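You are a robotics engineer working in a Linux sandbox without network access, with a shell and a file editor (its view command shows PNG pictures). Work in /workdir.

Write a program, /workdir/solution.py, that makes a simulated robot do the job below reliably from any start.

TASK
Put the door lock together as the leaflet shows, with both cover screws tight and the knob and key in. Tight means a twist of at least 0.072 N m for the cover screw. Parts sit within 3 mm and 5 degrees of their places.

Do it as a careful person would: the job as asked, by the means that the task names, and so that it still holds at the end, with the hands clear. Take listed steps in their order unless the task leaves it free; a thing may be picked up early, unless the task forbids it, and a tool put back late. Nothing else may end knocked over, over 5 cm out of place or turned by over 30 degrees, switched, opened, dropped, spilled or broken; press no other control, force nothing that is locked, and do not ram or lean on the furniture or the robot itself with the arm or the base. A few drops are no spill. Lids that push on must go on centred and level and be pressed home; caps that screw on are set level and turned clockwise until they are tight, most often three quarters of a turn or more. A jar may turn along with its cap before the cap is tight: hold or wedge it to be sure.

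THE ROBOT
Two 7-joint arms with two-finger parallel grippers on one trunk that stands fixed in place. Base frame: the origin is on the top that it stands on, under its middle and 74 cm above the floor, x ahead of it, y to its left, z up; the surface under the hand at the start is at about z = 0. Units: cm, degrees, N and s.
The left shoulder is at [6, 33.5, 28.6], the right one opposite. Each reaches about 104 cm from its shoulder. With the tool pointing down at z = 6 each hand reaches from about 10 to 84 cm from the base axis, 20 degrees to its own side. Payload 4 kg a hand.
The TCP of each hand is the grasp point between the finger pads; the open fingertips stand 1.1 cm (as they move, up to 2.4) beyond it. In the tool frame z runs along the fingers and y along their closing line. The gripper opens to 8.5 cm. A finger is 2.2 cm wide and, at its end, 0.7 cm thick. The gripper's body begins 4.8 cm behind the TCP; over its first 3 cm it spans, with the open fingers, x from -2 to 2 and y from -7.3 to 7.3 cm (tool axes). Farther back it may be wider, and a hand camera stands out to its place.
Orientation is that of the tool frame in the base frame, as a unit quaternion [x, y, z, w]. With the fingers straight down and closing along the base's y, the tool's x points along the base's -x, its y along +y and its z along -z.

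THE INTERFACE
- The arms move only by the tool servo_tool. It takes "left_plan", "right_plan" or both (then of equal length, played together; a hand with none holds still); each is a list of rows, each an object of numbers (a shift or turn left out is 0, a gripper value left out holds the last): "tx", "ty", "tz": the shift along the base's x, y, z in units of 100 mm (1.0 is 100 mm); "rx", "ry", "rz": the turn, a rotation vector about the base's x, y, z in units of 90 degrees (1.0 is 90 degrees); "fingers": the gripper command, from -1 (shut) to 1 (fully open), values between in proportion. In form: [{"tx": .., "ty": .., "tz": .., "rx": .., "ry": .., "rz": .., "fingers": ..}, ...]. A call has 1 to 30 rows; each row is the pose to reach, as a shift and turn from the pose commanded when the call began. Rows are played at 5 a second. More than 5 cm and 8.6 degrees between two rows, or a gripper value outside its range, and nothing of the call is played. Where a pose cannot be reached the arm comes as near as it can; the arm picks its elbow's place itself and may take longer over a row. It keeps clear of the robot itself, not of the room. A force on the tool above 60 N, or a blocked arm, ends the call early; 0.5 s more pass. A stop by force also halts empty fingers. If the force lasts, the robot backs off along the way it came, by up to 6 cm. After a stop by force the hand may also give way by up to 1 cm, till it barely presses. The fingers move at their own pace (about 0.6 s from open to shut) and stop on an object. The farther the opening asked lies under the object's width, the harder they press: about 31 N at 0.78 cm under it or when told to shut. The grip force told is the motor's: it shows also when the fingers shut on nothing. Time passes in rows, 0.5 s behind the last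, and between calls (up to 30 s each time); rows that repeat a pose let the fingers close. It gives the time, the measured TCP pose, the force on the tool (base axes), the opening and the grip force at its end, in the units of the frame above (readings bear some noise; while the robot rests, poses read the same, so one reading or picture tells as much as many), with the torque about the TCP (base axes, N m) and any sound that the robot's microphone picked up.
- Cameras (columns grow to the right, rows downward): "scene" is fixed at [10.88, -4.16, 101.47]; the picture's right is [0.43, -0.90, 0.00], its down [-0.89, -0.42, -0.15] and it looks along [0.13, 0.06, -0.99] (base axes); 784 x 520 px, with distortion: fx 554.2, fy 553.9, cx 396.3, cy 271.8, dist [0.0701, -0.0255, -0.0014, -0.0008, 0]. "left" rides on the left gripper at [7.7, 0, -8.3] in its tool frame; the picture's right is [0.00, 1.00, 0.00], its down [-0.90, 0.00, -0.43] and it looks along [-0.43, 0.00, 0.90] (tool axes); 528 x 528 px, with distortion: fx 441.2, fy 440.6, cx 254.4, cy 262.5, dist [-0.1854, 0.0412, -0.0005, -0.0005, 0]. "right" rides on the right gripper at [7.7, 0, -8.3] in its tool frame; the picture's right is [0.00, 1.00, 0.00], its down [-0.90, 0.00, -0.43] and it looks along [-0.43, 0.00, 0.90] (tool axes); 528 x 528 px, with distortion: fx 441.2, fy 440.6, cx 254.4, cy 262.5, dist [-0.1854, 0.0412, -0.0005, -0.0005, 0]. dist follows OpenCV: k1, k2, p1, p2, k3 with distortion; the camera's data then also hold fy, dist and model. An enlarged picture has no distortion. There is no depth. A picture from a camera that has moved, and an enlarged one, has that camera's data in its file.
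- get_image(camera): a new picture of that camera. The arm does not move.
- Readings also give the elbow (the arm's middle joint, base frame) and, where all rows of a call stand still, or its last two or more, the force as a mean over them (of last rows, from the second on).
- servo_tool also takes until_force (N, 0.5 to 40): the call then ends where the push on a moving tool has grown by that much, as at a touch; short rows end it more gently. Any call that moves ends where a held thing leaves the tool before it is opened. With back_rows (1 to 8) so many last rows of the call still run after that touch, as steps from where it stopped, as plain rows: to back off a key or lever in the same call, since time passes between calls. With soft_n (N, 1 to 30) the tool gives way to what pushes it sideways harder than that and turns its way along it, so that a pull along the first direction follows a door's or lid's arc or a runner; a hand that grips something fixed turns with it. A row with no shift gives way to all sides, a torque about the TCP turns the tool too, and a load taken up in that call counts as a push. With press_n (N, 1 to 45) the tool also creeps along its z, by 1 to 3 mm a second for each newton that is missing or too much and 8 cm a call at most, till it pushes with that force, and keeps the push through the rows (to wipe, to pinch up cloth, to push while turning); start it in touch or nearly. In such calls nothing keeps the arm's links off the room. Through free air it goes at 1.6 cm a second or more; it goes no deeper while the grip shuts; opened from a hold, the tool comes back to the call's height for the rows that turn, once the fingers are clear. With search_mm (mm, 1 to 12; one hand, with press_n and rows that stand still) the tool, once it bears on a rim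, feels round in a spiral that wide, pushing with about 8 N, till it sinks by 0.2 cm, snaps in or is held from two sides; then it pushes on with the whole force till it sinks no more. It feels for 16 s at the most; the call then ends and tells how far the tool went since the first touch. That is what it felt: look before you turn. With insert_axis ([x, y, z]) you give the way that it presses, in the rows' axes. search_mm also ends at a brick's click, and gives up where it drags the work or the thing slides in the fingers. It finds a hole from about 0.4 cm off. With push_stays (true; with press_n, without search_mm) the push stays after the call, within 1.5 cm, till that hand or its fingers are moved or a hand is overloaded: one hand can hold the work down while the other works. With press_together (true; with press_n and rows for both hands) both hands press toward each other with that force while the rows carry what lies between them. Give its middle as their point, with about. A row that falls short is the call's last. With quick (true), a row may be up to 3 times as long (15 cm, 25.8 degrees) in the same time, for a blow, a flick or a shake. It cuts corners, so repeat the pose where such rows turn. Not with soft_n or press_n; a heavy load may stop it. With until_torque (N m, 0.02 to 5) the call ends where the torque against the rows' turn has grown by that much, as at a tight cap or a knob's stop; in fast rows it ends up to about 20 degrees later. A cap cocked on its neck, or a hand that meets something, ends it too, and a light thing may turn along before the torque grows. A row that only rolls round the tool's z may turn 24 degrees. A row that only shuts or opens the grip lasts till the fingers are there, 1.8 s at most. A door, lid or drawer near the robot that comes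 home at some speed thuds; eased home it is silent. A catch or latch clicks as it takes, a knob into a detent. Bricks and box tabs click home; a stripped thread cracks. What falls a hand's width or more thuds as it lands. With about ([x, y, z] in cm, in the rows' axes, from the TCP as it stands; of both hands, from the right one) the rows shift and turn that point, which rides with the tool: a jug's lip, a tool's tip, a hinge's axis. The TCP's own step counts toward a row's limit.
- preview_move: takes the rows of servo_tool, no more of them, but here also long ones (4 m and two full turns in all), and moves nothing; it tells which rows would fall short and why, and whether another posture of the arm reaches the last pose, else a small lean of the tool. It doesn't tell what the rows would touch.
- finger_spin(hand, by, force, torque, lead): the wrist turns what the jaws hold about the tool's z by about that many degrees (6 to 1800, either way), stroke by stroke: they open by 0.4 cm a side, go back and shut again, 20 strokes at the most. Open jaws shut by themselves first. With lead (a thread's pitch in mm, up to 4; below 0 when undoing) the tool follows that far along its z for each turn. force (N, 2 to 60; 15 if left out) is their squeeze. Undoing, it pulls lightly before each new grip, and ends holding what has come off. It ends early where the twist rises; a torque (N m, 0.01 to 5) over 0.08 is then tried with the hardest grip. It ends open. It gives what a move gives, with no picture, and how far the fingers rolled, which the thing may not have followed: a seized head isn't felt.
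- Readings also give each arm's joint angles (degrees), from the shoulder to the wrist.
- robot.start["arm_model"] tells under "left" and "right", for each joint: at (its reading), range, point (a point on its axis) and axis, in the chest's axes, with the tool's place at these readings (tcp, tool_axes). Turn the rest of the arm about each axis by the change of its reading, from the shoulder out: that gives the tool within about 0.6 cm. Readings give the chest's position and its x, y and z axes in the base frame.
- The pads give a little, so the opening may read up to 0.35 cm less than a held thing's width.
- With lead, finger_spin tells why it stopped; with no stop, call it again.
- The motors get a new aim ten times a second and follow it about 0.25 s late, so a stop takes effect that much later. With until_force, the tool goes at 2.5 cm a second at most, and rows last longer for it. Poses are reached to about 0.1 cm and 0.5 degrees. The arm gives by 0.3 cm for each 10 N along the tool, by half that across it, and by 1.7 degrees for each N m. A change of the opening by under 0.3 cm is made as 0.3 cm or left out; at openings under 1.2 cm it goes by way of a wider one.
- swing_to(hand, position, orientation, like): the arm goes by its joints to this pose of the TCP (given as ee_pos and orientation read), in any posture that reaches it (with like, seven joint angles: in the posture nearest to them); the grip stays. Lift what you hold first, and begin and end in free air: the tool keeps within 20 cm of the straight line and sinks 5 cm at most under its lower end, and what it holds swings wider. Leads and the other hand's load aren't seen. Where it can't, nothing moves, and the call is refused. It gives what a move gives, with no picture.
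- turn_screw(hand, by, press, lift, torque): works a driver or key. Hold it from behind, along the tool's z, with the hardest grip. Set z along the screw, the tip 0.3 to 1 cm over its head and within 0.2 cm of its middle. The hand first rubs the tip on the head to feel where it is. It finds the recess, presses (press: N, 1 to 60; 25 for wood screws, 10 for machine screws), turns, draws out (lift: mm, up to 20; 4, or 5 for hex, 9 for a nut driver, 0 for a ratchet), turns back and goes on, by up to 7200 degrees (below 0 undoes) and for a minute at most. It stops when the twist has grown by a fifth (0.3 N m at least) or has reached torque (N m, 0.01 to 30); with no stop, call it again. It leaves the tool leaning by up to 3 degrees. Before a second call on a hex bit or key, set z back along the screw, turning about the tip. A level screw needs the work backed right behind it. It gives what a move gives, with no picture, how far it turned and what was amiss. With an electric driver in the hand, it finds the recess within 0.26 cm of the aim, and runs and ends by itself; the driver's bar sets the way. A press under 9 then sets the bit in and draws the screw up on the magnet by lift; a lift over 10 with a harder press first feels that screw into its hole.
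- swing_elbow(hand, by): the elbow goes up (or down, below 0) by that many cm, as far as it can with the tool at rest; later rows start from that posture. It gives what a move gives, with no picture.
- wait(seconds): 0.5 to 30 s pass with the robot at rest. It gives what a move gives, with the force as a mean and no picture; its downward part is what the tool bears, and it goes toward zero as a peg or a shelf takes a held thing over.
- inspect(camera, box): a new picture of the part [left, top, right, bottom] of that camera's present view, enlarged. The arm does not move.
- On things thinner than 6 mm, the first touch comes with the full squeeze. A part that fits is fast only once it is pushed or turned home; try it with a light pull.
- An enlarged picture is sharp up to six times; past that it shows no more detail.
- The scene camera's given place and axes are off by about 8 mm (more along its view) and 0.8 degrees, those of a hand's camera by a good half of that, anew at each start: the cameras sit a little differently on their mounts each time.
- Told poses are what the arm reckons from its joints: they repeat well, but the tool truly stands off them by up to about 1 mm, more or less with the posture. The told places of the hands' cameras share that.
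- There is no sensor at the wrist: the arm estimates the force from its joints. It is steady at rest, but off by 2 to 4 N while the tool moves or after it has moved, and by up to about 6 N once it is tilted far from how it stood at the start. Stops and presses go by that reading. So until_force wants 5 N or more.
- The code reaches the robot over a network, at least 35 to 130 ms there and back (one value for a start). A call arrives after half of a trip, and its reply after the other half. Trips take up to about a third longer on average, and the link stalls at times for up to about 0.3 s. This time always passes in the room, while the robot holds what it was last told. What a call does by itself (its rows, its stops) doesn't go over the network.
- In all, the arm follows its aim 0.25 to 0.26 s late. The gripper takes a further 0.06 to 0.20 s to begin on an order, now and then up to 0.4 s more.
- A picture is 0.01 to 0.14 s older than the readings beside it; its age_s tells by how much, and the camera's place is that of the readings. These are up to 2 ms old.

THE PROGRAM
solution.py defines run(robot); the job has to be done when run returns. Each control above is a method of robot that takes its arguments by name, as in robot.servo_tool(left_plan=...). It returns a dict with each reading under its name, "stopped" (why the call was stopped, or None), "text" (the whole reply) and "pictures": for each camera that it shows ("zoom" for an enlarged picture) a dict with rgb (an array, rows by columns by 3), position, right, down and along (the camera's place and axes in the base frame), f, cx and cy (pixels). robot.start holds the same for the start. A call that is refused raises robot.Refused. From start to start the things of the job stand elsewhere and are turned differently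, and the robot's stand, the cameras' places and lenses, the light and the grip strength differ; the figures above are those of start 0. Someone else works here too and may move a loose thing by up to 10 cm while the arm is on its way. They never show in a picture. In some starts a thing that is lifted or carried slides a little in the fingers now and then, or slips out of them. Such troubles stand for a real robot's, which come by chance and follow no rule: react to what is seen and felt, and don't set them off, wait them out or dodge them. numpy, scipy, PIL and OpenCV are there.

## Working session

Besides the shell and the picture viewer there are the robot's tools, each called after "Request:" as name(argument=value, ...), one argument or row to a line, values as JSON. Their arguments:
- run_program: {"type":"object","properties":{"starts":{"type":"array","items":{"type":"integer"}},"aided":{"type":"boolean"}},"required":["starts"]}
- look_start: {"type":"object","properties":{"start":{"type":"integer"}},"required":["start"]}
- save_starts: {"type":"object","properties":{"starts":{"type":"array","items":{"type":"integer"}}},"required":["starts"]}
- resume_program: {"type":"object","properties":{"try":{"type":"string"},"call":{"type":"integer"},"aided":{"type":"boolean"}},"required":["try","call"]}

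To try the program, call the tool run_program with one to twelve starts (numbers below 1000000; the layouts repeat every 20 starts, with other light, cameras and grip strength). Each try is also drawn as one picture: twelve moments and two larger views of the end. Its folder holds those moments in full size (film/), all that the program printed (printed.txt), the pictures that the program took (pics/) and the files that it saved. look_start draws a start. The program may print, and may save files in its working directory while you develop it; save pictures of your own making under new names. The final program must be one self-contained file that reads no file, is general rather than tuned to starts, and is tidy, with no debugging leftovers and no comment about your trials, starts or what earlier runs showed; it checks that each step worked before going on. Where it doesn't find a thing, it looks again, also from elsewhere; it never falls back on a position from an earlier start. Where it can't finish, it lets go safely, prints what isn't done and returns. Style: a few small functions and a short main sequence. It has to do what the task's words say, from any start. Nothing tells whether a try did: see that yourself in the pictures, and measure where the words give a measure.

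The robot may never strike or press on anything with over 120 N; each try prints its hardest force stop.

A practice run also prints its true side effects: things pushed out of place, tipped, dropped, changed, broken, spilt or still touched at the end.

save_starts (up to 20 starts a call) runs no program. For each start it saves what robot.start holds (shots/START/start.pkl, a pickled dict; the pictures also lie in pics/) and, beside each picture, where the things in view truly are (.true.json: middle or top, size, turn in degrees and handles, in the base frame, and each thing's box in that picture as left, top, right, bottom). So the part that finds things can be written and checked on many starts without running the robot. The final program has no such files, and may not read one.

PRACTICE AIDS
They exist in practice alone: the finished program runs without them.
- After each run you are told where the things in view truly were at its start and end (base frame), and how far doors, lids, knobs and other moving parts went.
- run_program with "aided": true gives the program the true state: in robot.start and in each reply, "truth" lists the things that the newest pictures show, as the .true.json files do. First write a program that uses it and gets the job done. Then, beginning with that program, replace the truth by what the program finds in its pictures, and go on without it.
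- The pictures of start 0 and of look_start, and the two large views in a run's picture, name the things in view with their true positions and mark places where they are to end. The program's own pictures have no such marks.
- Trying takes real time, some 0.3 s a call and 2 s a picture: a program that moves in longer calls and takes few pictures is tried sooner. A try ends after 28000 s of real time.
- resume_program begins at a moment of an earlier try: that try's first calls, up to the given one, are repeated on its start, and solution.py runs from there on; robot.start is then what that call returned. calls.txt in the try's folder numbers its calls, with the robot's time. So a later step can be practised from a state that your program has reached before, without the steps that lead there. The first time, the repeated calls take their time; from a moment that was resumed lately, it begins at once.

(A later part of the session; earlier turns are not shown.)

```bash
cd /workdir && cat dev/a_geom.py dev/b_vision.py
```

```text
import functools
import itertools

import cv2
import numpy as np
from scipy.optimize import least_squares
from scipy.spatial import ConvexHull
from scipy.spatial.transform import Rotation


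# ---------------------------------------------------------------- poses (4 x 4, cm and degrees)

def pose(at=(0, 0, 0), yaw=0.0, pitch=0.0, roll=0.0):
    angles = np.radians([yaw, pitch, roll])
    (cy, cp, cr), (sy, sp, sr) = np.cos(angles), np.sin(angles)
    return np.array([[cy * cp, cy * sp * sr - sy * cr, cy * sp * cr + sy * sr, at[0]],
                     [sy * cp, sy * sp * sr + cy * cr, sy * sp * cr - cy * sr, at[1]],
                     [-sp, cp * sr, cp * cr, at[2]], [0, 0, 0, 1]])


def shift(x=0.0, y=0.0, z=0.0):
    out = np.eye(4)
    out[:3, 3] = x, y, z
    return out


def motion(six):
    """The pose made of a shift and a rotation vector."""
    out = shift(*six[:3])
    out[:3, :3] = cv2.Rodrigues(np.radians(np.asarray(six[3:6], float)))[0]
    return out


def as_six(frame):
    return np.r_[frame[:3, 3], Rotation.from_matrix(frame[:3, :3]).as_rotvec(degrees=True)]


def inv(frame):
    return np.linalg.inv(frame)


def carry(frame, points):
    return np.asarray(points, float) @ frame[:3, :3].T + frame[:3, 3]


def heading(vector):
    return np.degrees(np.arctan2(vector[1], vector[0]))


def raised(frame, height):
    return shift(z=height) @ frame


def tilt_of(frame):
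    return np.degrees(np.arccos(np.clip(frame[2, 2], -1, 1)))


def wrap(angle, period=360.0):
    return (angle + period / 2) % period - period / 2


def norm(vector):
    return np.linalg.norm(vector, axis=-1)


# ---------------------------------------------------------------- shapes

def rectangle(x0, x1, y0, y1):
    return [(x0, y0), (x1, y0), (x1, y1), (x0, y1)]


def circle(x, y, radius, sides=24):
    turn = np.linspace(0, 2 * np.pi, sides, endpoint=False)
    return np.c_[x + radius * np.cos(turn), y + radius * np.sin(turn)]


def level(corners, z):
    return np.c_[np.asarray(corners, float), np.full(len(corners), z)]


class Shape:
    """A rigid thing: the sharp edges and round bodies that a camera sees, and the convex solids that it fills."""

    def __init__(self, spacing):
        self.spacing = spacing
        self.lines, self.tubes = np.zeros((0, 6)), np.zeros((0, 7))
        self.balls, self.solids, self.skin = [], [], np.zeros((0, 3))

    @property
    def middle(self):
        return (self.skin.min(axis=0) + self.skin.max(axis=0)) / 2

    @property
    def radius(self):
        return norm(self.skin - self.middle).max()

    def count(self, length):
        return max(1, round(length / self.spacing))

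    def along(self, start, end):
        """Rows of a point and the direction, spread evenly from start to end."""
        start, way = np.array(start, float), np.subtract(end, start)
        n = self.count(norm(way))
        return np.c_[start + np.outer((np.arange(n) + 0.5) / n, way), np.tile(way / norm(way), (n, 1))]

    def line(self, start, end):
        self.lines = np.r_[self.lines, self.along(start, end)]

    def path(self, corners, z):
        for start, end in itertools.pairwise(level(corners, z)):
            self.line(start, end)

    def loop(self, corners, z):
        self.path([*corners, corners[0]], z)

    def ring(self, x, y, radius, z):
        self.loop(circle(x, y, radius / np.cos(np.pi / 24)), z)

    def solid(self, corners):
        hull = ConvexHull(corners)
        self.solids.append((np.unique(hull.equations.round(6), axis=0), hull.min_bound, hull.max_bound))
        pairs = {tuple(sorted(pair)) for face in hull.simplices for pair in itertools.combinations(face, 2)}
        points = np.concatenate([self.skin] + [np.linspace(a, b, 2 + int(norm(b - a) / max(self.spacing, 0.5)))
                                               for a, b in hull.points[list(pairs)]])
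        self.skin = points[np.unique((points / max(self.spacing, 0.3)).round(), axis=0, return_index=True)[1]]

    def slab(self, corners, z0, z1):
        self.solid(np.r_[level(corners, z0), level(corners, z1)])

    def prism(self, corners, z0, z1, solid=True):
        self.loop(corners, z0)
        self.loop(corners, z1)
        for x, y in corners:
            self.line((x, y, z0), (x, y, z1))
        if solid:
            self.slab(corners, z0, z1)

    def tube(self, start, end, radius):
        rows = self.along(start, end)
        self.tubes = np.r_[self.tubes, np.c_[rows, np.full(len(rows), radius)]]

    def post(self, x, y, radius, z0, z1, rims=()):
        self.tube((x, y, z0), (x, y, z1), radius)
        self.slab(circle(x, y, radius, 10), z0, z1)
        for z in rims:
            self.ring(x, y, radius, z)

    def ball(self, centre, radii):
        self.balls.append((np.array(centre, float), np.array(radii, float)))
        rings = [level(circle(0, 0, np.cos(up), 10), np.sin(up)) for up in np.radians([-75, -35, 0, 35, 75])]
        self.solid(centre + np.concatenate(rings) * radii)

    def all_edges(self, eye):
        """Points and directions of the sharp edges and of the round bodies' outlines from an eye, hidden or not."""
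        rows = [self.lines]
        centre, axis, radius = self.tubes[:, :3], self.tubes[:, 3:6], self.tubes[:, 6:]
        side = np.cross(axis, eye - centre)
        far = np.maximum(norm(side)[:, None], radius)
        for sign in (-1, 1):
            out = radius / far * np.cross(side, axis) + sign * np.sqrt(1 - (radius / far) ** 2) * side
            rows.append(np.c_[centre + radius / far * out, axis])
        for centre, radii in self.balls:
            toward = (eye - centre) / radii
            first = np.cross(toward, (0.6, 0.8, 0.0))
            axes = np.array([first, np.cross(toward, first)])
            axes *= np.sqrt(1 - norm(toward) ** -2) / norm(axes)[:, None]
            rim = circle(0, 0, 1, 100)
            rows.append(np.c_[centre + radii * (toward / (toward @ toward) + rim @ axes),
                              (rim[:, ::-1] * (-1, 1)) @ axes * radii / radii.max()])
        rows = np.concatenate(rows)
        return rows[:, :3], rows[:, 3:]

    def solids_near(self, points, margin):
        low, high = points.min(axis=0, initial=1e6) - margin, points.max(axis=0, initial=-1e6) + margin
        return [planes for planes, start, end in self.solids if (start < high).all() and (end > low).all()]

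    def hides(self, points, eye, margin=-0.015):
        """Which of the points lie behind one of the solids."""
        hidden = np.zeros(len(points), bool)
        for planes in self.solids_near(np.r_[points, [eye]], margin):
            outside = points @ planes[:, :3].T + planes[:, 3] - margin
            rate = (eye - points) @ planes[:, :3].T
            cut = -outside / np.where(np.abs(rate) < 1e-9, 1e-9, rate)
            enter = np.where(rate < -1e-9, cut, 0).max(axis=1)
            leave = np.where(rate >= -1e-9, cut, 1).min(axis=1)
            hidden |= np.maximum(enter, 0) < np.minimum(leave, 1)
        return hidden

    def distance(self, points, limit):
        """How near the points come to the solids, told up to the limit."""
        return min([limit] + [(points @ planes[:, :3].T + planes[:, 3]).max(axis=1).min()
                              for planes in self.solids_near(points, limit)])


# ---------------------------------------------------------------- seeing

class View:
    """One picture, with its camera and the things known to stand in the way."""

    def __init__(self, picture, mount=np.eye(4), screens=(), shading=1.0):
        self.picture, self.mount, self.screens = picture, mount, list(screens)
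        self.told = np.eye(4)
        self.told[:3] = np.c_[picture["right"], picture["down"], picture["along"], picture["position"]]
        self.focal = np.array([picture["f"], picture.get("fy", picture["f"])])
        self.centre = np.array([picture["cx"], picture["cy"]])
        self.lens = picture.get("dist")
        self.rgb = picture["rgb"]
        self.size = np.array(self.rgb.shape[1::-1])
        smooth = cv2.GaussianBlur(self.rgb.astype(np.float32), (0, 0), 0.9)
        smooth *= (150 / (smooth.mean(axis=2, keepdims=True) + 15)) ** (1 - shading)
        self.slopes = [cv2.Sobel(smooth, cv2.CV_32F, *d, ksize=3, scale=1 / 8) for d in ((1, 0), (0, 1))]
        self.noise = float(np.median(norm(self.slopes[0])))
        self.by_direction = None

    @property
    def camera(self):
        return self.told @ self.mount

    def pixels(self, points, frame=np.eye(4)):
        return self.project(carry(inv(self.camera) @ frame, points))

    def project(self, points):
        flat = points[..., :2] / np.maximum(points[..., 2:], 0.1)
        if self.lens is not None:
            k1, k2, p1, p2, _ = self.lens
            x, y = flat[..., 0], flat[..., 1]
            r2 = np.minimum(x * x + y * y, 1.2)
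            grow = 1 + k1 * r2 + k2 * r2 * r2
            flat = np.stack([x * grow + 2 * p1 * x * y + p2 * (r2 + 2 * x * x),
                             y * grow + 2 * p2 * x * y + p1 * (r2 + 2 * y * y)], axis=-1)
        return flat * self.focal + self.centre

    def scale(self, point):
        """Pixels to a cm at this point."""
        return self.focal[0] / max(carry(inv(self.camera), point)[2], 1.0)

    def shows(self, pixels, border=3):
        return ((pixels > border) & (pixels < self.size - 1 - border)).all(axis=-1)

    def unscreened(self, points, shape):
        """The numbers of those points (base frame) of a shape that no other thing hides."""
        keep, eye = np.arange(len(points)), self.camera[:3, 3]
        for screen, place, margin in self.screens:
            if screen is not shape:
                keep = keep[~screen.hides(carry(inv(place), points[keep]), carry(inv(place), eye), margin)]
        return keep

    def edges(self, shape, frame, whole=False):
        """The shape's visible edge points (own frame), their pixels, their normals and their numbers."""
        eye = carry(inv(frame), self.camera[:3, 3])
        points, tangents = shape.all_edges(eye)
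        at = self.pixels(points, frame)
        along = self.pixels(points + 0.01 * tangents, frame) - at
        keep = np.flatnonzero((whole | self.shows(at)) & (norm(along) > 0.003 * self.scale(frame[:3, 3])))
        keep = keep[~shape.hides(points[keep], eye)]
        if not whole:
            keep = keep[self.unscreened(carry(frame, points[keep]), shape)]
        along = along[keep] / norm(along[keep])[:, None]
        return points[keep], at[keep], np.c_[-along[:, 1], along[:, 0]], keep

    def strength(self, slope):
        slope = np.maximum(slope - 1.5 * self.noise, 0)
        return slope / (slope + 4.0)

    def nearest_edges(self, at, normals, reach):
        """For each pixel the offset along its normal to the best edge within reach, and that edge's strength."""
        if not len(at):
            return np.zeros(0), np.zeros(0)
        offsets = np.arange(-np.ceil(reach) - 1, np.ceil(reach) + 1.1, 0.5)
        grid = (at[:, None] + offsets[:, None] * normals[:, None]).astype(np.float32)
        gx, gy = (cv2.remap(g, grid, None, cv2.INTER_CUBIC) for g in self.slopes)
        nx, ny = normals[:, 0, None, None], normals[:, 1, None, None]
        across, along = norm(gx * nx + gy * ny), norm(gy * nx - gx * ny)
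        left, middle, right = across[:, :-2], across[:, 1:-1], across[:, 2:]
        worth = self.strength(middle - 1.5 * along[:, 1:-1]) * (middle >= left) * (middle > right)
        best = (worth * np.exp(-1.5 * (offsets[1:-1] / reach) ** 2)).argmax(axis=1)
        left, middle, right, worth = (a[np.arange(len(at)), best] for a in (left, middle, right, worth))
        fine = np.clip(0.25 * (right - left) / np.maximum(2 * middle - left - right, 1e-6), -0.25, 0.25)
        return offsets[1 + best] + fine, worth

    def direction_maps(self):
        """Edge strength in each of twelve directions."""
        if self.by_direction is None:
            gx, gy = self.slopes
            xx, xy, yy = (gx * gx).sum(2), (gx * gy).sum(2), (gy * gy).sum(2)
            double = np.arctan2(2 * xy, xx - yy)
            strength = self.strength(np.sqrt(np.hypot(xx - yy, 2 * xy)))
            self.by_direction = [strength * np.exp(4 * (np.cos(double - k * np.pi / 6) - 1)).astype(np.float32)
                                 for k in range(12)]
        return self.by_direction


def balance(normals):
    """Weights for edge points that keep the most common direction from outvoting the others."""
    double = (normals @ (1, 1j)) ** 2
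    weights = np.exp(3 * np.outer(double, double[::len(double) // 60 + 1].conj()).real).sum(axis=1) ** -0.6
    return weights / weights.sum()


def level_grid(middle, cells, cell):
    steps = cell * np.arange(-cells, cells + 1)
    return np.stack(np.broadcast_arrays(middle[0] + steps[:, None], middle[1] + steps, middle[2]), axis=-1)


def edge_scores(shape, view, frames, cells, cell):
    """How well the picture's edges fit the shape at each of the frames, for each level shift."""
    middle, eye = carry(frames[0], shape.middle), view.camera[:3, 3]
    outlines = [view.edges(shape, frame, whole=cells * cell > 3) for frame in frames]
    scores = np.zeros((len(frames), 2 * cells + 1, 2 * cells + 1), np.float32)
    if min(len(points) for points, *_ in outlines) < 8:
        return scores
    middle[2], patterns = np.median(carry(frames[0], outlines[0][0])[:, 2]), []
    for frame, (points, _, normals, _) in zip(frames, outlines):
        some = np.linspace(0, len(points) - 1, min(len(points), 120)).astype(int)
        rays = carry(frame, points[some]) - eye
        flat = (eye - middle + rays * (middle[2] - eye[2]) / rays[:, 2:])[:, :2]
        patterns.append(((flat / cell).round().astype(int), normals[some]))
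    rim = max(np.abs(spots).max() for spots, _ in patterns)
    grid = view.pixels(level_grid(middle, cells + rim, cell)).astype(np.float32)
    spread = np.ones((2 * round(0.6 * cell * view.scale(middle)) + 1,) * 2, np.uint8)
    maps = np.array([cv2.remap(cv2.dilate(m, spread), grid, None, cv2.INTER_LINEAR) for m in view.direction_maps()])
    maps -= 0.8 * maps.mean(axis=0)
    for score, (spots, normals) in zip(scores, patterns):
        ways = (heading(normals.T) / 15).round().astype(int) % 12
        for (i, j), way, weight in zip(spots + rim, ways, np.float32(balance(normals))):
            score += weight * maps[way, i:i + len(score), j:j + len(score)]
    return scores


def colour_scores(shape, view, frames, cells, cell):
    """How well the shape's silhouette stands out from an even ground at each of the frames, for each level shift."""
    middle, eye, rim = carry(frames[0], shape.middle), view.camera[:3, 3], int((shape.radius + 0.6) / cell)
    pixels, patch = view.pixels(level_grid(middle, cells + rim, cell)), level_grid(middle, rim, cell)
    sharp = cv2.blur(view.rgb, (max(1, round(cell * view.scale(middle))) | 1,) * 2)
    rgb = cv2.remap(sharp, pixels.astype(np.float32), None, cv2.INTER_LINEAR).astype(np.float32)
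    light = rgb.mean(axis=2, keepdims=True) + 15
    tint = np.dstack([rgb / light, 0.06 * np.log(light)])
    tint, scores = np.dstack([tint, norm(tint) ** 2]), []
    for frame in frames:
        inside, close, around = (shape.hides(carry(inv(frame), patch.reshape(-1, 3)), carry(inv(frame), eye), margin)
                                 .reshape(patch.shape[:2]) for margin in (-0.03, 0.1, 0.45))
        own, ground = (cv2.filter2D(tint, -1, np.float32(mask / mask.sum())) for mask in (inside, around & ~close))
        own_spread, ground_spread = (mean[..., 4] - norm(mean[..., :4]) ** 2 for mean in (own, ground))
        contrast = norm((own - ground)[..., :4]) ** 2
        scores.append(contrast / (contrast + 0.7 * own_spread + 7 * ground_spread + 0.005))
    return (np.array(scores) * view.shows(pixels))[:, rim:-rim, rim:-rim]


def search(shape, view, start, radius, turns, cell, count=1, scoring=edge_scores):
    """The best places of a shape when it is shifted level from start and turned about its middle: (score, pose)."""
    middle, cells = carry(start, shape.middle), int(np.ceil(radius / cell))
    frames = [pose(middle, turn) @ shift(*-middle) @ start for turn in turns]
    scores, found, gap = scoring(shape, view, frames, cells, cell), [], round(1 / cell)
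    for _ in range(count):
        k, i, j = np.unravel_index(scores.argmax(), scores.shape)
        found.append((scores[k, i, j], shift(cell * (i - cells), cell * (j - cells)) @ frames[k]))
        scores[:, max(0, i - gap):i + gap + 1, max(0, j - gap):j + gap + 1] = -1
    return found


def refine(shape, view, frame, doubt, reach=0.2, pivot=None):
    """Moves a shape onto the edges in the picture; doubt is the spread to expect of its shift and turn about the
    pivot. Returns the pose and the share of the visible edges that it meets."""
    pivot = shift(*carry(frame, shape.middle)) if pivot is None else pivot
    from_pivot, values, doubt = inv(pivot) @ frame, np.zeros(6), np.array(doubt, float)
    scale = view.scale(pivot[:3, 3])
    for span in np.maximum(np.geomspace(reach, 0.03, 9) * scale, 1.5):
        frame, *nudged = (pivot @ motion(values + nudge) @ from_pivot for nudge in 1e-3 * np.eye(7, 6, -1))
        points, at, normals, _ = view.edges(shape, frame)
        if len(points) < 12:
            return frame, 0.0
        offsets, worth = view.nearest_edges(at, normals, span)
        rates = 1e3 * np.array([((view.pixels(points, other) - at) * normals).sum(axis=1) for other in nudged])
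        weights = balance(normals)
        pull = rates * 60 * weights * worth / (1 + (offsets / (0.35 * span)) ** 2) ** 2 / (0.33 * span) ** 2
        values += np.linalg.solve(pull @ rates.T + np.diag(doubt ** -2), pull @ offsets - values / doubt ** 2)
    met = (worth > 0.2) & (np.abs(offsets) < max(0.04 * scale, 1.0))
    return pivot @ motion(values) @ from_pivot, weights[met].sum() * min(1, len(points) / 25)


def best_fit(fits):
    return max(fits, key=lambda fit: fit[1])


def locate(shape, view, starts, radius, turns, doubt):
    """Searches around each of the starts and refines what it finds: the best pose and its share."""
    found = [search(shape, view, start, radius, turns, 0.1)[0][1] for start in starts]
    return best_fit(refine(shape, view, frame, doubt) for frame in found)


def rock(shape, view, fit, doubt):
    """Tries to better a poor fit with the shape tipped each way, and nearer to or farther from the camera."""
    for size in (1.0, 0.5):
        frame, share = fit
        if not 0.25 < share < 0.75:
            break
        middle = carry(frame, shape.middle)
        ray = (middle - view.camera[:3, 3]) / norm(middle - view.camera[:3, 3])
        starts = [shift(*(middle + size * depth * ray)) @ motion([0, 0, 0, *(size * tip @ frame[:3, :2].T)])
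                  @ shift(*-middle) @ frame
                  for depth, tip in itertools.product((-0.8, 0, 0.8), 12 * np.r_[np.eye(2), -np.eye(2), [(0, 0)]])]
        fit = best_fit([fit, locate(shape, view, starts, 0.8, [0], doubt)])
    return fit
```

```bash
cd /workdir && cat dev/c_shapes.py dev/d_arm.py
```

```text
# ---------------------------------------------------------------- the lock (z up; the bolts come out toward +y)

FLOOR, RIM, PIN_TOP, PLATE = 0.4, 2.3, 2.9, 0.25
PIVOT, CORNER_PIN, HUB, KEYHOLE = (-2.4, 0.0), (4.2, -6.2), (2.4, -2.7), (0.3, 1.8)
SCREW_HOLES = [(0.0, 4.5), (-3.0, -5.8)]
BOARD_TOP = 1.0
DRIVER_HOME = shift(13, -25, 0.6)


def case_shape():
    shape = Shape(0.25)
    wall = [(-5.5, -7.5), (5.5, -7.5), (5.5, 7.5), (3.38, 7.5), (3.38, 7.21), (5.21, 7.21), (5.21, -7.21),
            (-5.21, -7.21), (-5.21, 7.21), (-3.78, 7.21), (-3.78, 7.5), (-5.5, 7.5)]
    shape.loop(wall, RIM)
    shape.path(wall[3:11], FLOOR)
    for x, y in wall:
        shape.line((x, y, FLOOR), (x, y, RIM))
    shape.prism(rectangle(-1.03, 1.43, 7.21, 7.5), FLOOR, RIM)
    for sides in [(-5.5, -5.21, -7.5, 7.5), (5.21, 5.5, -7.5, 7.5), (-5.5, 5.5, -7.5, -7.21),
                  (-5.5, -3.78, 7.21, 7.5), (3.38, 5.5, 7.21, 7.5)]:
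        shape.slab(rectangle(*sides), 0, RIM)
    shape.slab(rectangle(-5.5, 5.5, -7.5, 7.5), 0, FLOOR)
    shape.ring(*HUB, 0.76, FLOOR)
    shape.ring(*KEYHOLE, 0.38, FLOOR)
    for hole in SCREW_HOLES:
        shape.post(*hole, 0.59, FLOOR, RIM, rims=[RIM])
        shape.ring(*hole, 0.265, RIM)
    for pin in (PIVOT, CORNER_PIN):
        shape.post(*pin, 0.25, FLOOR, PIN_TOP - 0.1)
        shape.ring(*pin, 0.155, PIN_TOP)
    for x in (1.42, 2.87):
        shape.prism(rectangle(x, x + 0.51, 2.95, 3.7), FLOOR, 1.65)
    return shape


def bolt_shape():
    shape = Shape(0.15)
    shape.prism(rectangle(-0.99, 0.99, -0.99, 6.3), 0, 0.3)
    shape.prism(rectangle(-1.29, 1.29, 6.3, 9.2), 0, 1.68)
    shape.ring(0, 0, 0.325, 0.3)
    shape.post(0, 3, 0.2, 0.3, 1.5, rims=[1.5])
    return shape


def lever_shape():
    shape = Shape(0.12)
    side = [(0.35, -0.9), (0.78, -0.5), (1.1, 1.4), (1.1, 3.75), (0.65, 4.2)]
    outline = side + [(-x, y) for x, y in side[::-1]]
    shape.loop(outline, 0)
    shape.loop(outline, 0.3)
    shape.slab(outline, 0, 0.3)
    shape.ring(0, 0, 0.3, 0.3)
    shape.loop(rectangle(-0.5, 0.5, 2.4, 3.6), 0.3)
    return shape


def follower_shape():
    shape = Shape(0.08)
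    shape.post(0, 0, 0.7, 0, 0.35, rims=[0])
    shape.post(0, 0, 0.9, 0.35, 2.15, rims=[0.35, 2.15])
    shape.post(0, 0, 0.7, 2.15, 2.45, rims=[2.15, 2.45])
    shape.loop(rectangle(-0.435, 0.435, -0.435, 0.435), 2.45)
    for x in (-1.16, 0.66):
        shape.prism(rectangle(x, x + 0.5, -0.94, -0.31), 0.35, 1.05)
    return shape


def latch_shape():
    shape = Shape(0.15)
    shape.prism(rectangle(-1.88, 1.88, -2.38, 2.38), 0, 0.97, solid=False)
    shape.prism(rectangle(-1.33, 1.33, -1.82, 1.82), 0, 0.97, solid=False)
    for sides in [(-1.88, -1.33, -2.38, 2.38), (1.33, 1.88, -2.38, 2.38),
                  (-1.88, 1.88, -2.38, -1.82), (-1.88, 1.88, 1.82, 2.38)]:
        shape.slab(rectangle(*sides), 0, 0.97)
    shape.tube((0, 2.38, 0.55), (0, 5.6, 0.55), 0.3)
    shape.slab(rectangle(-0.2, 0.2, 2.38, 5.7), 0.35, 0.75)
    shape.slab(rectangle(-0.5, 0.5, 5.7, 8.2), 0.05, 1.05)
    shape.prism([(-0.85, 8.2), (0.85, 8.2), (0.85, 9.53), (-0.66, 11.04), (-0.85, 11.04)], 0, 1.72)
    return shape


def cover_shape():
    shape = Shape(0.2)
    shape.prism(rectangle(-5.5, 5.5, -7.5, 7.5), 0, PLATE)
    for hole in (*SCREW_HOLES, PIVOT, CORNER_PIN):
        shape.ring(*hole, 0.3, PLATE)
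    shape.post(*HUB, 1.29, PLATE, 1.37, rims=[PLATE, 1.37])
    shape.ring(*HUB, 0.73, 1.37)
    x, y = KEYHOLE
    shape.loop([*np.roll(circle(x, y, 0.345), 9, axis=0)[:19], (x - 1.18, y + 0.21), (x - 1.18, y - 0.21)], PLATE)
    return shape


def screw_shape():
    shape = Shape(0.06)
    shape.ring(0, 0, 0.165, 0)
    shape.post(0, 0, 0.22, 0.08, 1.8)
    shape.post(0, 0, 0.44, 1.8, 2.13, rims=[1.8])
    shape.ring(0, 0, 0.36, 2.2)
    shape.slab(circle(0, 0, 0.36, 10), 2.13, 2.2)
    return shape


def knob_shape():
    shape = Shape(0.12)
    shape.prism(rectangle(-0.4, 0.4, -0.4, 0.4), 0, 3.26)
    shape.post(0, 0, 1.1, 3.26, 3.6, rims=[3.26])
    shape.slab(circle(0, 0, 0.8, 10), 3.6, 4.4)
    shape.ball((0, 0, 6), (2.4, 2.4, 1.7))
    return shape


def key_shape():
    shape = Shape(0.1)
    shape.post(0, 0, 0.3, 0, 4.9, rims=[0])
    shape.post(0, 0, 0.46, 2.5, 2.8, rims=[2.5, 2.8])
    bow = [(x, 0, z) for x, z in circle(0, 6.05, 1.05)]
    for start, end in itertools.pairwise(bow + bow[:1]):
        shape.tube(start, end, 0.21)
        shape.solid(np.r_[np.add(start, 0.18 * np.eye(3)), np.subtract(end, 0.18 * np.eye(3))])
    return shape


def driver_shape():
    """The electric driver, with the tip of its bit at the origin."""
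    shape = Shape(0.2)
    corners = rectangle(-1.42, 1.42, -1.42, 1.42)
    for corner, following in itertools.pairwise(corners + corners[:1]):
        shape.tube((*corner, 11.6), (*corner, 21.32), 0.68)
        shape.tube((*corner, 21.32), (*following, 21.32), 0.68)
    waist = rectangle(-2.07, 2.07, -1.42, 1.42) + rectangle(-1.42, 1.42, -2.07, 2.07)
    shape.solid(np.r_[level(corners, 11), level(waist, 11.6), level(waist, 21.32), level(corners, 21.98)])
    shape.loop(rectangle(-0.52, 0.52, -0.125, 0.125), 22)
    shape.loop(rectangle(-0.125, 0.125, -0.52, 0.52), 22)
    shape.post(0, 0, 1.4, 8.6, 11)
    shape.slab(rectangle(-3.3, 2.2, -0.36, 0.36), 9.8, 10.6)
    shape.post(0, 0, 0.3, 0, 8.6)
    return shape


def board_shape():
    """The table and the board around the case, with its chocks, rests and holders, spare screwdriver and leaflet."""
    shape = Shape(1.5)
    blocks = [(-13.5, 18.5, -42, 42, 0), (-6.75, -5.55, -4, 4, 1), (5.55, 6.75, -4, 4, 1), (-3, 3, -8.75, -7.55, 1),
              (-0.7, 1.1, 7.55, 8.75, 1), (11.5, 15.5, -6.5, -2.5, 3.5), (11.85, 15.06, 2.5, 5.5, 2.7),
              (9.5, 16.5, -30.25, -19.75, 7), (3.9, 6.1, -19.1, -16.9, 1.26), (3.9, 6.1, -14.6, -12.4, 1.26),
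              (-11, -1, -26.5, -12.5, 1.2), (6.05, 6.75, 18.55, 19.25, 0.7), (-11.5, 0, -36.7, -33.3, 3.2),
              (0, 10.2, -35.4, -34.6, 1.6), (-40, 40, -60, 60, -1)]
    blocks += [(x - 0.6, x + 0.6, 29.9, 35.5, 0.8) for x in (-8, -1.8, 4.4)]
    for *sides, top in blocks:
        shape.slab(rectangle(*sides), -3, top)
    shape.solid(np.r_[level(rectangle(19.7, 40, -21, 21), -1), level(rectangle(38, 40, -21, 21), 26)])
    return shape


def stand_shape():
    """The robot's camera post and the feet of its arms."""
    shape = Shape(1.5)
    for x, y in ((0, 0), (6, 33.5), (6, -33.5)):
        shape.slab(circle(x, y, 5.5, 10), 0, 30)
    return shape


# ---------------------------------------------------------------- the arms

DOWN = pose(pitch=180)
FULL_OPENING = 8.5
UPPER_ARM, FOREARM, WRIST = 42.1, 31.4, 31.0
EASY_ANGLES = np.array([0, 35, 0, 80, 0, 60, 0])
EASY_SPANS = np.array([150, 50, 150, 61, 115, 52, 155])


def fingertip(opening):
    """How far the fingertips stand beyond the TCP."""
    return np.sqrt(32.5 - (opening / 2 - 0.6) ** 2) - 3.28


@functools.cache
def gripper_shape(opening, with_wrist=True):
    shape, tip = Shape(0.5), fingertip(opening)
    for side in (-1, 1):
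        inner = side * opening / 2
        shape.slab(rectangle(-1.1, 1.1, inner, inner + side * 0.7), tip - 3.75, tip)
        shape.slab(rectangle(-1.1, 1.1, inner + side * 0.7, inner + side * 1.3), tip - 3.75, tip - 0.6)
        shape.solid(np.r_[level(rectangle(-1.4, 1.4, inner, inner + side * 1.6), tip - 3.6),
                          level(rectangle(-2, 2, inner, inner + side * 3.1), tip - 5.5),
                          level(rectangle(-2, 2, side * 2, side * 7.3), -7.8)])
    shape.spacing = 1.5
    shape.slab(rectangle(-2, 2, -4.3, 4.3), -9, -4.8)
    if with_wrist:
        shape.slab(rectangle(-5.2, 10, -2, 2), -11, -7.5)
        shape.slab(rectangle(0, 7.5, -4.5, 4.5), -16, -13)
        shape.slab(circle(0, 0, 4.4, 10), -WRIST, -7.8)
    return shape


def yaw_and_lean(tool):
    """An orientation as a turn about the vertical from DOWN and a lean (rotation vector) on top of that."""
    _, _, z, w = Rotation.from_matrix((tool @ DOWN)[:3, :3]).as_quat()
    yaw = np.degrees(2 * np.arctan2(z, w))
    return yaw, as_six(pose(yaw=-yaw) @ tool @ DOWN)[3:]


class Hand:
    """One arm with its gripper and camera."""

    def __init__(self, robot, side):
        self.robot, self.side, self.reading = robot, side, robot.start
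        arm = robot.start["arm_model"][side]
        self.shoulder = np.add(robot.start["chest position"], arm["point"][1])
        self.sign = 1 if side == "left" else -1
        self.lens = View(robot.start["pictures"][side])
        self.told_mount = inv(self.pose) @ self.lens.told
        self.mount, self.load, self.case_pose = np.eye(4), None, None

    def read(self, name):
        return np.array(self.reading[f"{self.side}_{name}"], float)

    @property
    def pose(self):
        out = shift(*self.read("ee_pos"))
        out[:3, :3] = Rotation.from_quat(self.read("orientation")).as_matrix()
        return out

    @property
    def opening(self):
        return float(self.read("grip_width"))

    @property
    def eye(self):
        """The camera's pose in the tool frame."""
        return self.told_mount @ self.mount

    def posture(self, tool):
        """The joint angles for a pose of the tool, with the elbow straight up."""
        span = carry(tool, (0, 0, -WRIST)) - self.shoulder
        reach, sign = norm(span), self.sign
        bend = np.arccos(np.clip((reach ** 2 - UPPER_ARM ** 2 - FOREARM ** 2) / (2 * UPPER_ARM * FOREARM), -1, 1))
        lean = np.arccos(span[2] / reach) - np.arctan2(FOREARM * np.sin(bend), UPPER_ARM + FOREARM * np.cos(bend))
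        lean, bend = np.degrees([lean, bend])
        wrist = pose(yaw=heading(span), pitch=lean + bend).T @ tool
        return np.array([-sign * heading(span), lean, 0, bend, sign * heading(wrist[:, 2]), tilt_of(wrist),
                         -sign * heading(wrist[2])])

    def strain(self, poses):
        """How far the joints go from their easy angles at these poses; past 1 they are close to their limits."""
        return max((np.abs(self.posture(tool) - EASY_ANGLES) / EASY_SPANS).max() for tool in poses)

    def way(self, start, end, step=3.0):
        """Poses a row apart from start to end, in an arc around the shoulder, turning the way that the wrist can."""
        ends = []
        for tool in (start, end):
            out, (yaw, lean) = tool[:3, 3] - self.shoulder, yaw_and_lean(tool)
            ends.append(np.r_[norm(out[:2]), heading(out), out[2], yaw, lean])
        change = ends[1] - ends[0]
        change[3] = wrap(change[3])
        turns = [change[3]] if abs(change[3]) < 10 else [change[3], change[3] - 360 * np.sign(change[3])]
        ways = []
        for change[3] in turns:
            length = norm([change[0], np.radians(change[1]) * max(ends[0][0], ends[1][0]), change[2]])
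            count = int(max(length / step, norm(change[3:]) / min(2.5 * step, 7.5))) + 1
            ways.append([shift(*self.shoulder) @ pose(yaw=bearing) @ pose((radius, 0, z), yaw - bearing)
                         @ motion([0, 0, 0, *lean]) @ DOWN
                         for radius, bearing, z, yaw, *lean in np.linspace(ends[0], ends[0] + change, count + 1)[1:]])
        return min(ways, key=lambda poses: self.strain(poses) + 0.001 * len(poses))

    def rows(self, poses, base, opening=None):
        rows = []
        for tool in poses:
            values = np.r_[(tool - base)[:3, 3] / 10, as_six(tool @ inv(base))[3:] / 90]
            rows.append(dict(zip(("tx", "ty", "tz", "rx", "ry", "rz"), values.tolist())))
            if opening is not None:
                rows[-1]["fingers"] = float(np.clip(2 * opening / FULL_OPENING - 1, -1, 1))
        return {f"{self.side}_plan": rows}

    def play(self, poses, opening=None, **options):
        """Runs through the poses and tells whether nothing stopped the arm."""
        base = self.pose
        for first in range(0, len(poses), 22):
            batch = poses[first:first + 22]
            self.reading = self.robot.servo_tool(**self.rows(batch, base, opening), **options)
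            if self.reading["stopped"]:
                return False
            base = batch[-1]
        return True

    def move(self, target, step=3.0, opening=None, **options):
        return self.play(self.way(self.pose, target, step), opening, **options)

    def swing(self, target):
        """Goes to a pose high above the table by the joints, which also brings the elbow upright."""
        self.reading = self.robot.swing_to(hand=self.side, position=target[:3, 3].tolist(),
                                           orientation=Rotation.from_matrix(target[:3, :3]).as_quat().tolist(),
                                           like=self.posture(target).tolist())

    def is_at(self, target):
        off = as_six(inv(target) @ self.pose)
        return norm(off[:3]) < 0.5 and norm(off[3:]) < 3

    def lower(self, depth, force=6.0, step=0.25):
        """Goes straight down and tells whether it got there without meeting anything."""
        start = self.pose
        return self.play([raised(start, -down) for down in np.linspace(0, depth, int(depth / step) + 2)[1:]],
                         until_force=force)

    def feel_in(self, force=7.0):
        """Feels around for the hole under the load and presses the load in till it sinks no more."""
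        down = (0.0, 0.0, -1.0)
        self.play([self.pose] * 3, press_n=force, search_mm=3, insert_axis=list(down))

    def set_opening(self, opening):
        self.play([self.pose], opening)

    def can_reach(self, poses):
        poses = poses[(len(poses) - 1) % (len(poses) // 30 + 1)::len(poses) // 30 + 1]
        return "every row is in reach" in self.robot.preview_move(**self.rows(poses, self.pose))["text"]

    def aiming_at(self, point, distance, yaw, pitch=0.0):
        """The tool's pose that has the point in the middle of the camera's view."""
        turned = pose(yaw=yaw, pitch=pitch) @ DOWN
        return shift(*(point - carry(turned @ self.eye, (0, 0, distance)))) @ turned

    def picture(self, points=None, margin=0.0):
        """A picture from the hand's camera, enlarged around the points (base frame) if there are any."""
        if points is None:
            return self.robot.get_image(camera=self.side)["pictures"][self.side]
        in_camera = carry(inv(self.pose @ self.eye), points)
        pixels = np.clip(self.lens.project(in_camera), 0, self.lens.size)
        low, high = pixels.min(axis=0), pixels.max(axis=0)
        rim = margin * self.lens.focal[0] / max(in_camera[:, 2].mean(), 5)
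        half = np.clip((high - low).max() / 2 + rim, 44, self.lens.size.min() / 2)
        middle = np.clip((low + high) / 2, half, self.lens.size - half)
        box = np.r_[middle - half, middle + half].round().astype(int).tolist()
        return self.robot.inspect(camera=self.side, box=box)["pictures"]["zoom"]
```

```bash
cd /workdir && cat dev/e_parts.py dev/f_bench.py dev/g_finding.py
```

```text
# ---------------------------------------------------------------- the things on the table

class Thing:
    """Something on the table. Its pose, where known, is kept relative to its holder: the case or a hand."""

    def __init__(self, name, shape):
        self.name, self.shape = name, shape
        self.holder, self.frame = None, None

    @property
    def pose(self):
        return self.frame if self.holder is None or self.frame is None else self.holder.pose @ self.frame

    @pose.setter
    def pose(self, frame):
        self.frame = frame if self.holder is None or frame is None else inv(self.holder.pose) @ frame

    def hand_to(self, holder):
        frame, self.holder = self.pose, holder
        self.pose = frame

    @property
    def middle(self):
        return carry(self.pose, self.shape.middle)

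    @property
    def skin(self):
        return carry(self.pose, self.shape.skin)


class Part(Thing):
    """A thing to be handled. The pads go to the pinch point, where it is width wide, with their tips depth below it;
    across is the gripper's yaw on it, or None if it is round. It looks the same after a turn by period. seat is its
    place in the lock and home its holder (both in the case's frame); rests are the ways it may lie on the board.
    It is let go drop above its seat."""

    def __init__(self, name, shape, seat, pinch, width, depth, across=None, period=360, home=None,
                 rests=(np.eye(4),), drop=0.03):
        super().__init__(name, shape)
        self.seat, self.home, self.rests, self.period, self.drop = seat, home, rests, period, drop
        self.pinch, self.width, self.depth, self.across = pinch, width, depth, across
        self.tiny, self.flat = shape.radius < 1.3, np.ptp(shape.skin[:, 2]) < shape.radius
        self.scoring = colour_scores if self.tiny else edge_scores
        self.shading = 0.25 if self.tiny else 1.0

    def seats(self):
        return [self.seat @ pose(yaw=turn) for turn in range(0, 360, self.period)]

    def turns(self, frame, cell, span=360):
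        """Level turns, close enough together for a search in cells of this size."""
        span = min(span, self.period if tilt_of(frame) < 40 else 360)
        radius = norm(((self.shape.skin - self.shape.middle) @ frame[:3, :3].T)[:, :2]).max()
        return np.linspace(-span / 2, span / 2, 1 + 2 * int(np.ceil(np.radians(span) * radius / (4 * cell))))

    def rested(self, frame, level):
        """The nearest pose in which the part lies on the board (at this level) or the table, or in its places."""
        middle, poses = carry(frame, self.shape.middle), []
        places = [self.rests[0], raised(self.rests[0], -BOARD_TOP), self.seat]
        for place in places if self.home is None else places + [self.home]:
            turned = pose(yaw=yaw_and_lean(frame @ inv(place) @ DOWN)[0]) @ place
            poses.append(shift(*(middle - carry(turned, self.shape.middle))[:2], level) @ turned)
        return min(poses, key=lambda other: norm(carry(other - frame, self.shape.skin)).max())

    def grip_yaws(self, frame):
        if tilt_of(frame) > 40:
            return heading(frame[:, 2]) + np.array([0, 180])
        if self.across is None:
            return np.arange(0, 360, 20)
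        return heading(frame[:, 0]) + self.across + np.array([0, 180])

    def grip(self, frame, yaw, lean):
        """The tool's pose on the part lying at frame, at the possible yaw nearest to the given one."""
        yaw = min(self.grip_yaws(frame), key=lambda other: abs(wrap(other - yaw)))
        if tilt_of(frame) > 40:
            base = pose(carry(frame, self.pinch), yaw)
        else:
            base = frame @ pose(self.pinch, yaw - heading(frame[:, 0]))
        sin, cos = np.sin(np.radians(abs(lean))), np.cos(np.radians(lean))
        from_corner = min(1.1, 0.6 * self.depth / max(sin, 0.01))
        from_tip = (self.depth - from_corner * sin) / cos
        return base @ pose(pitch=lean) @ DOWN @ shift(np.sign(lean) * (1.1 - from_corner), 0,
                                                      from_tip - fingertip(self.width))


def lock_parts():
    """The parts in the leaflet's order, and the driver."""
    over_an_edge = [np.eye(4), pose((0, 0, -1), roll=12), pose((0, 0, 1.2), roll=-15)]
    parts = [Part("dead bolt", bolt_shape(), shift(*PIVOT, FLOOR), (0, 8.95, 1.24), 2.58, 0.44, 90,
                  rests=over_an_edge)]
    parts += [Part(f"lever {n}", lever_shape(), shift(*PIVOT, FLOOR + 0.1 + 0.3 * n), (0, 2.3, 0.15), 2.2, 0.3, 90,
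                   home=shift(x, 31.05, 0.8), drop=0.22) for n, x in enumerate((4.4, -1.8, -8), 1)]
    parts += [Part("follower", follower_shape(), shift(*HUB, 0.05), (0, 0, 1.7), 1.8, 0.5),
              Part("latch", latch_shape(), shift(HUB[0], -1.95, FLOOR), (0, 3.67, 0.55), 0.6, 0.35, 90),
              Part("cover", cover_shape(), shift(z=RIM), (*HUB, 0.85), 2.58, 0.45, heading(HUB) + 90,
                   home=shift(-6, -19.5, 1.2))]
    parts += [Part(f"screw {n}", screw_shape(), shift(*hole, RIM + PLATE - 1.8), (0, 0, 1.95), 0.9, 0.4, period=20,
                   rests=[pose((0, 0, 0.19), pitch=82)]) for n, hole in enumerate(SCREW_HOLES, 1)]
    parts += [Part("knob", knob_shape(), shift(*HUB, 0.45), (0, 0, 6), 4.8, 1.4, period=90,
                   home=shift(13.5, -4.5, 0.3)),
              Part("key", key_shape(), shift(*KEYHOLE, 0.05), (0, 0, 6.05), 0.42, 1.0, 0, home=shift(13.7, 4, 0.2)),
              Part("driver", driver_shape(), DRIVER_HOME, (0, 0, 18.5), 4.2, 3.0, 0, home=DRIVER_HOME)]
    return {part.name: part for part in parts}


# ---------------------------------------------------------------- the workbench

HIGH = 32.0
FAR_ENOUGH = 2.0


class Unfinished(Exception):
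    """A step of the job could not be done."""


class Bench:
    """The two hands and what is known of the things on the table."""

    def __init__(self, robot):
        self.hands = [Hand(robot, "left"), Hand(robot, "right")]
        self.parts = lock_parts()
        self.case, self.board = Thing("case", case_shape()), Thing("board", board_shape())
        stand = Thing("stand", stand_shape())
        stand.pose = np.eye(4)
        self.things = [self.case, self.board, stand, *self.parts.values()]
        self.landmark = self.case

    def lay_out(self, case_pose):
        """Notes where the case lies, and with it the board and the holders on it."""
        self.case.pose = case_pose
        self.board.holder, self.board.frame = self.case, np.eye(4)
        for part in self.parts.values():
            part.holder, part.frame = self.case, part.home

    def known(self):
        return [thing for thing in self.things if thing.frame is not None]

    def clearance(self, shape, frame, ignore=()):
        """How near a shape at this pose comes to the things."""
        gap, middle = FAR_ENOUGH, carry(frame, shape.middle)
        for thing in self.known():
            if thing not in ignore and norm(thing.middle - middle) < thing.shape.radius + shape.radius + gap:
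                between = inv(thing.pose) @ frame
                gap = min(thing.shape.distance(carry(between, shape.skin), gap),
                          shape.distance(carry(inv(between), thing.shape.skin), gap))
        return gap

    def route(self, hand, end):
        """The poses up, across and down to the end, no higher than what stands in the way asks for."""
        start, load = hand.pose, hand.load
        movers = [(gripper_shape(round(hand.opening, 1)), np.eye(4))] + ([(load.shape, load.frame)] if load else [])
        for height in np.arange(min(start[2, 3], end[2, 3]), 50, 1.0):
            up, over = (raised(tool, max(0, height - tool[2, 3])) for tool in (start, end))
            across = [up] + hand.way(up, over)
            if all(self.clearance(shape, tool @ frame, [load]) > 1.2 for tool in across for shape, frame in movers):
                break
        return hand.way(start, up) + across + [over] + hand.way(over, end)

    def travel(self, hand, target, opening=None):
        """Takes a hand to the target: by its joints and high up if it is empty and the way is long."""
        if not hand.load and np.abs(hand.read("joint angles") - hand.posture(target)).max() > 40:
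            if hand.pose[2, 3] < HIGH - 1:
                hand.move(raised(hand.pose, HIGH - hand.pose[2, 3]))
            hand.swing(raised(target, max(0, HIGH - target[2, 3])))
        return hand.play(self.route(hand, target), opening)

    def park(self, hand):
        """Takes a hand to its own side of the table."""
        rest = pose((42, 45 * hand.sign, HIGH), 135 * hand.sign) @ DOWN
        if not hand.is_at(rest):
            self.travel(hand, rest)

    def work_with(self, hand):
        """Parks the other hand. Each arm reckons the places on the table a little differently."""
        self.park(self.hands[hand is self.hands[0]])
        if hand.case_pose is not None:
            self.case.pose = hand.case_pose

    def screens(self, hand):
        """What may stand in the way of the hand's camera."""
        fingers = gripper_shape(round(hand.opening, 1), with_wrist=False)
        return [(thing.shape, thing.pose, -0.08) for thing in self.known()] + [(fingers, hand.pose, 0.03)]

    def look(self, hand, points=None, margin=0.5, shading=1.0):
        """A view from the hand, enlarged around the points if there are any."""
        return View(hand.picture(points, margin), hand.mount, self.screens(hand), shading)


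# ---------------------------------------------------------------- finding things

LOOKOUTS = [(33, 8), (33, 33), (33, -8), (33, -33), (24, 20), (24, -20), (44, 20), (44, -20), (44, 44), (44, -44)]
CALIBRATION_VIEWS = [(-100, 30, 24), (-80, -15, 22), (0, 5, 26), (80, -15, 22), (100, 30, 21)]
LEVEL = (0.3, 0.3, 0.3, 1, 1, 2)
LOOSE = (0.3, 0.3, 0.5, 5, 5, 4)
AT_REST = (0.3, 0.3, 0.08, 0.1, 0.1, 4)
DRIFT = (0.2, 0.2, 0.1, 0.05, 0.05, 0.4)
SEEN = 0.56


def go_above(bench, x, y):
    """Takes the nearer hand's camera high above this place and returns the hand."""
    hand = bench.hands[y < 0]
    bench.work_with(hand)
    bench.travel(hand, hand.aiming_at(np.array([x, y, 0]), HIGH + 11, 90 * hand.sign, 25.5))
    return hand


def find_case(bench):
    shape = bench.case.shape
    for x, y in LOOKOUTS:
        view = bench.look(go_above(bench, x, y))
        for _, guess in search(shape, view, pose((x, y, BOARD_TOP)), 22, range(0, 360, 3), 0.25, 2):
            found, share = locate(shape, view, [raised(guess, z) for z in (-0.8, 0, 0.8)], 1, [-1.5, 0, 1.5], LEVEL)
            if share > 0.6:
                return bench.lay_out(pose(found[:3, 3], heading(found[:, 0])))
    raise Unfinished("the lock case was not found")


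def calibrate(bench, hand):
    """Finds how the camera sits on the hand, and where the case lies, from several views of the case."""
    bench.work_with(hand)
    case, corners, sights = bench.case, level(rectangle(-5, 5, -7, 7), 1.5), []
    for turn, pitch, distance in CALIBRATION_VIEWS:
        yaw = heading(case.middle - hand.shoulder) + 180 + hand.sign * turn
        hand.play(bench.route(hand, hand.aiming_at(case.middle, distance, yaw, pitch)))
        view = View(hand.picture(), hand.mount)
        found, share = locate(case.shape, view, [raised(case.pose, z) for z in np.linspace(-1.6, 1.6, 9)], 2.5,
                              [-1, 0, 1], LEVEL)
        if share > 0.6:
            sights.append((view.told, carry(inv(view.camera) @ found, corners)))
    if len(sights) < 4:
        raise Unfinished("the case was not seen well enough")

    def misfit(values):
        lying = carry(case.pose @ pose(values[6:9], values[9]), corners)
        return np.ravel([carry(told @ motion(values[:6]), seen) - lying for told, seen in sights])

    values = least_squares(misfit, np.zeros(10)).x
    hand.mount = motion(values[:6])
    case.pose = hand.case_pose = case.pose @ pose(values[6:9], values[9])


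def register(bench, hand):
    """Measures anew where the lock lies for this hand in its present posture."""
    landmark, view = bench.landmark, bench.look(hand)
    found, share = best_fit([refine(landmark.shape, view, landmark.pose, DRIFT, 0.12),
                             locate(landmark.shape, view, [landmark.pose], 0.5, [0], DRIFT)])
    if share > SEEN:
        bench.case.pose = hand.case_pose = found @ inv(landmark.pose) @ bench.case.pose


def examine(bench, hand, part, guess, slack):
    """Takes a close look for the part within slack of the guess and returns its pose, or None."""
    view = bench.look(hand, carry(guess, part.shape.skin), slack, part.shading)
    turns = part.turns(guess, 0.08, 16 if part.flat else 360)
    (score, near), = search(part.shape, view, guess, slack, turns, 0.08, 1, part.scoring)
    leaning = refine(part.shape, view, near, LOOSE)
    if part.flat:
        leaning = rock(part.shape, view, leaning, LOOSE)
    resting = refine(part.shape, view, part.rested(leaning[0] if part.flat else near, bench.case.pose[2, 3]), AT_REST)
    found, share = resting if resting[1] > leaning[1] - (0.1 if part.flat else 0.25) else leaning
    return found if ((share + score) / 2 if part.tiny else share) > SEEN else None


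def has_room(bench, part, frame):
    """Whether the part could lie there without being inside something else."""
    return (frame is not None and bench.clearance(part.shape, frame, [part, bench.board]) > -0.2
            and bench.clearance(part.shape, frame, [part]) > -0.6)


def candidates(bench, part, view, radius):
    """Likely poses of a part within radius of the place under the camera, the best first."""
    cell, found = min(0.2, 0.1 + 0.02 * part.shape.radius), []
    for rest in part.rests:
        tiles = 3 if np.ptp(carry(rest, part.shape.skin)[:, 2]) > 1.2 * part.shape.radius else 1
        for tile in itertools.product((2 * np.arange(tiles) + 1 - tiles) * radius / tiles, repeat=2):
            offset = view.camera[:2, 3] + tile - carry(rest, part.shape.middle)[:2]
            found += search(part.shape, view, shift(*offset, bench.case.pose[2, 3]) @ rest, radius / tiles,
                            part.turns(rest, cell), cell, 6 // tiles, part.scoring)
    return [frame for score, frame in sorted(found, key=lambda fit: -fit[0]) if score > (0.4 if part.tiny else 0.15)
            and len(view.unscreened(carry(frame, [part.shape.middle]), part.shape))]


def survey(bench, parts, lookouts=LOOKOUTS):
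    """Looks over the table from one place after another till these parts are found."""
    for x, y in lookouts:
        missing = [part for part in parts if part.frame is None]
        if not missing:
            return
        hand = go_above(bench, x, y)
        picture = hand.picture()
        for part in missing:
            view = View(picture, hand.mount, bench.screens(hand))
            sightings = (examine(bench, hand, part, guess, 0.8) for guess in candidates(bench, part, view, 24)[:4])
            part.pose = next((frame for frame in sightings if has_room(bench, part, frame)), None)
```

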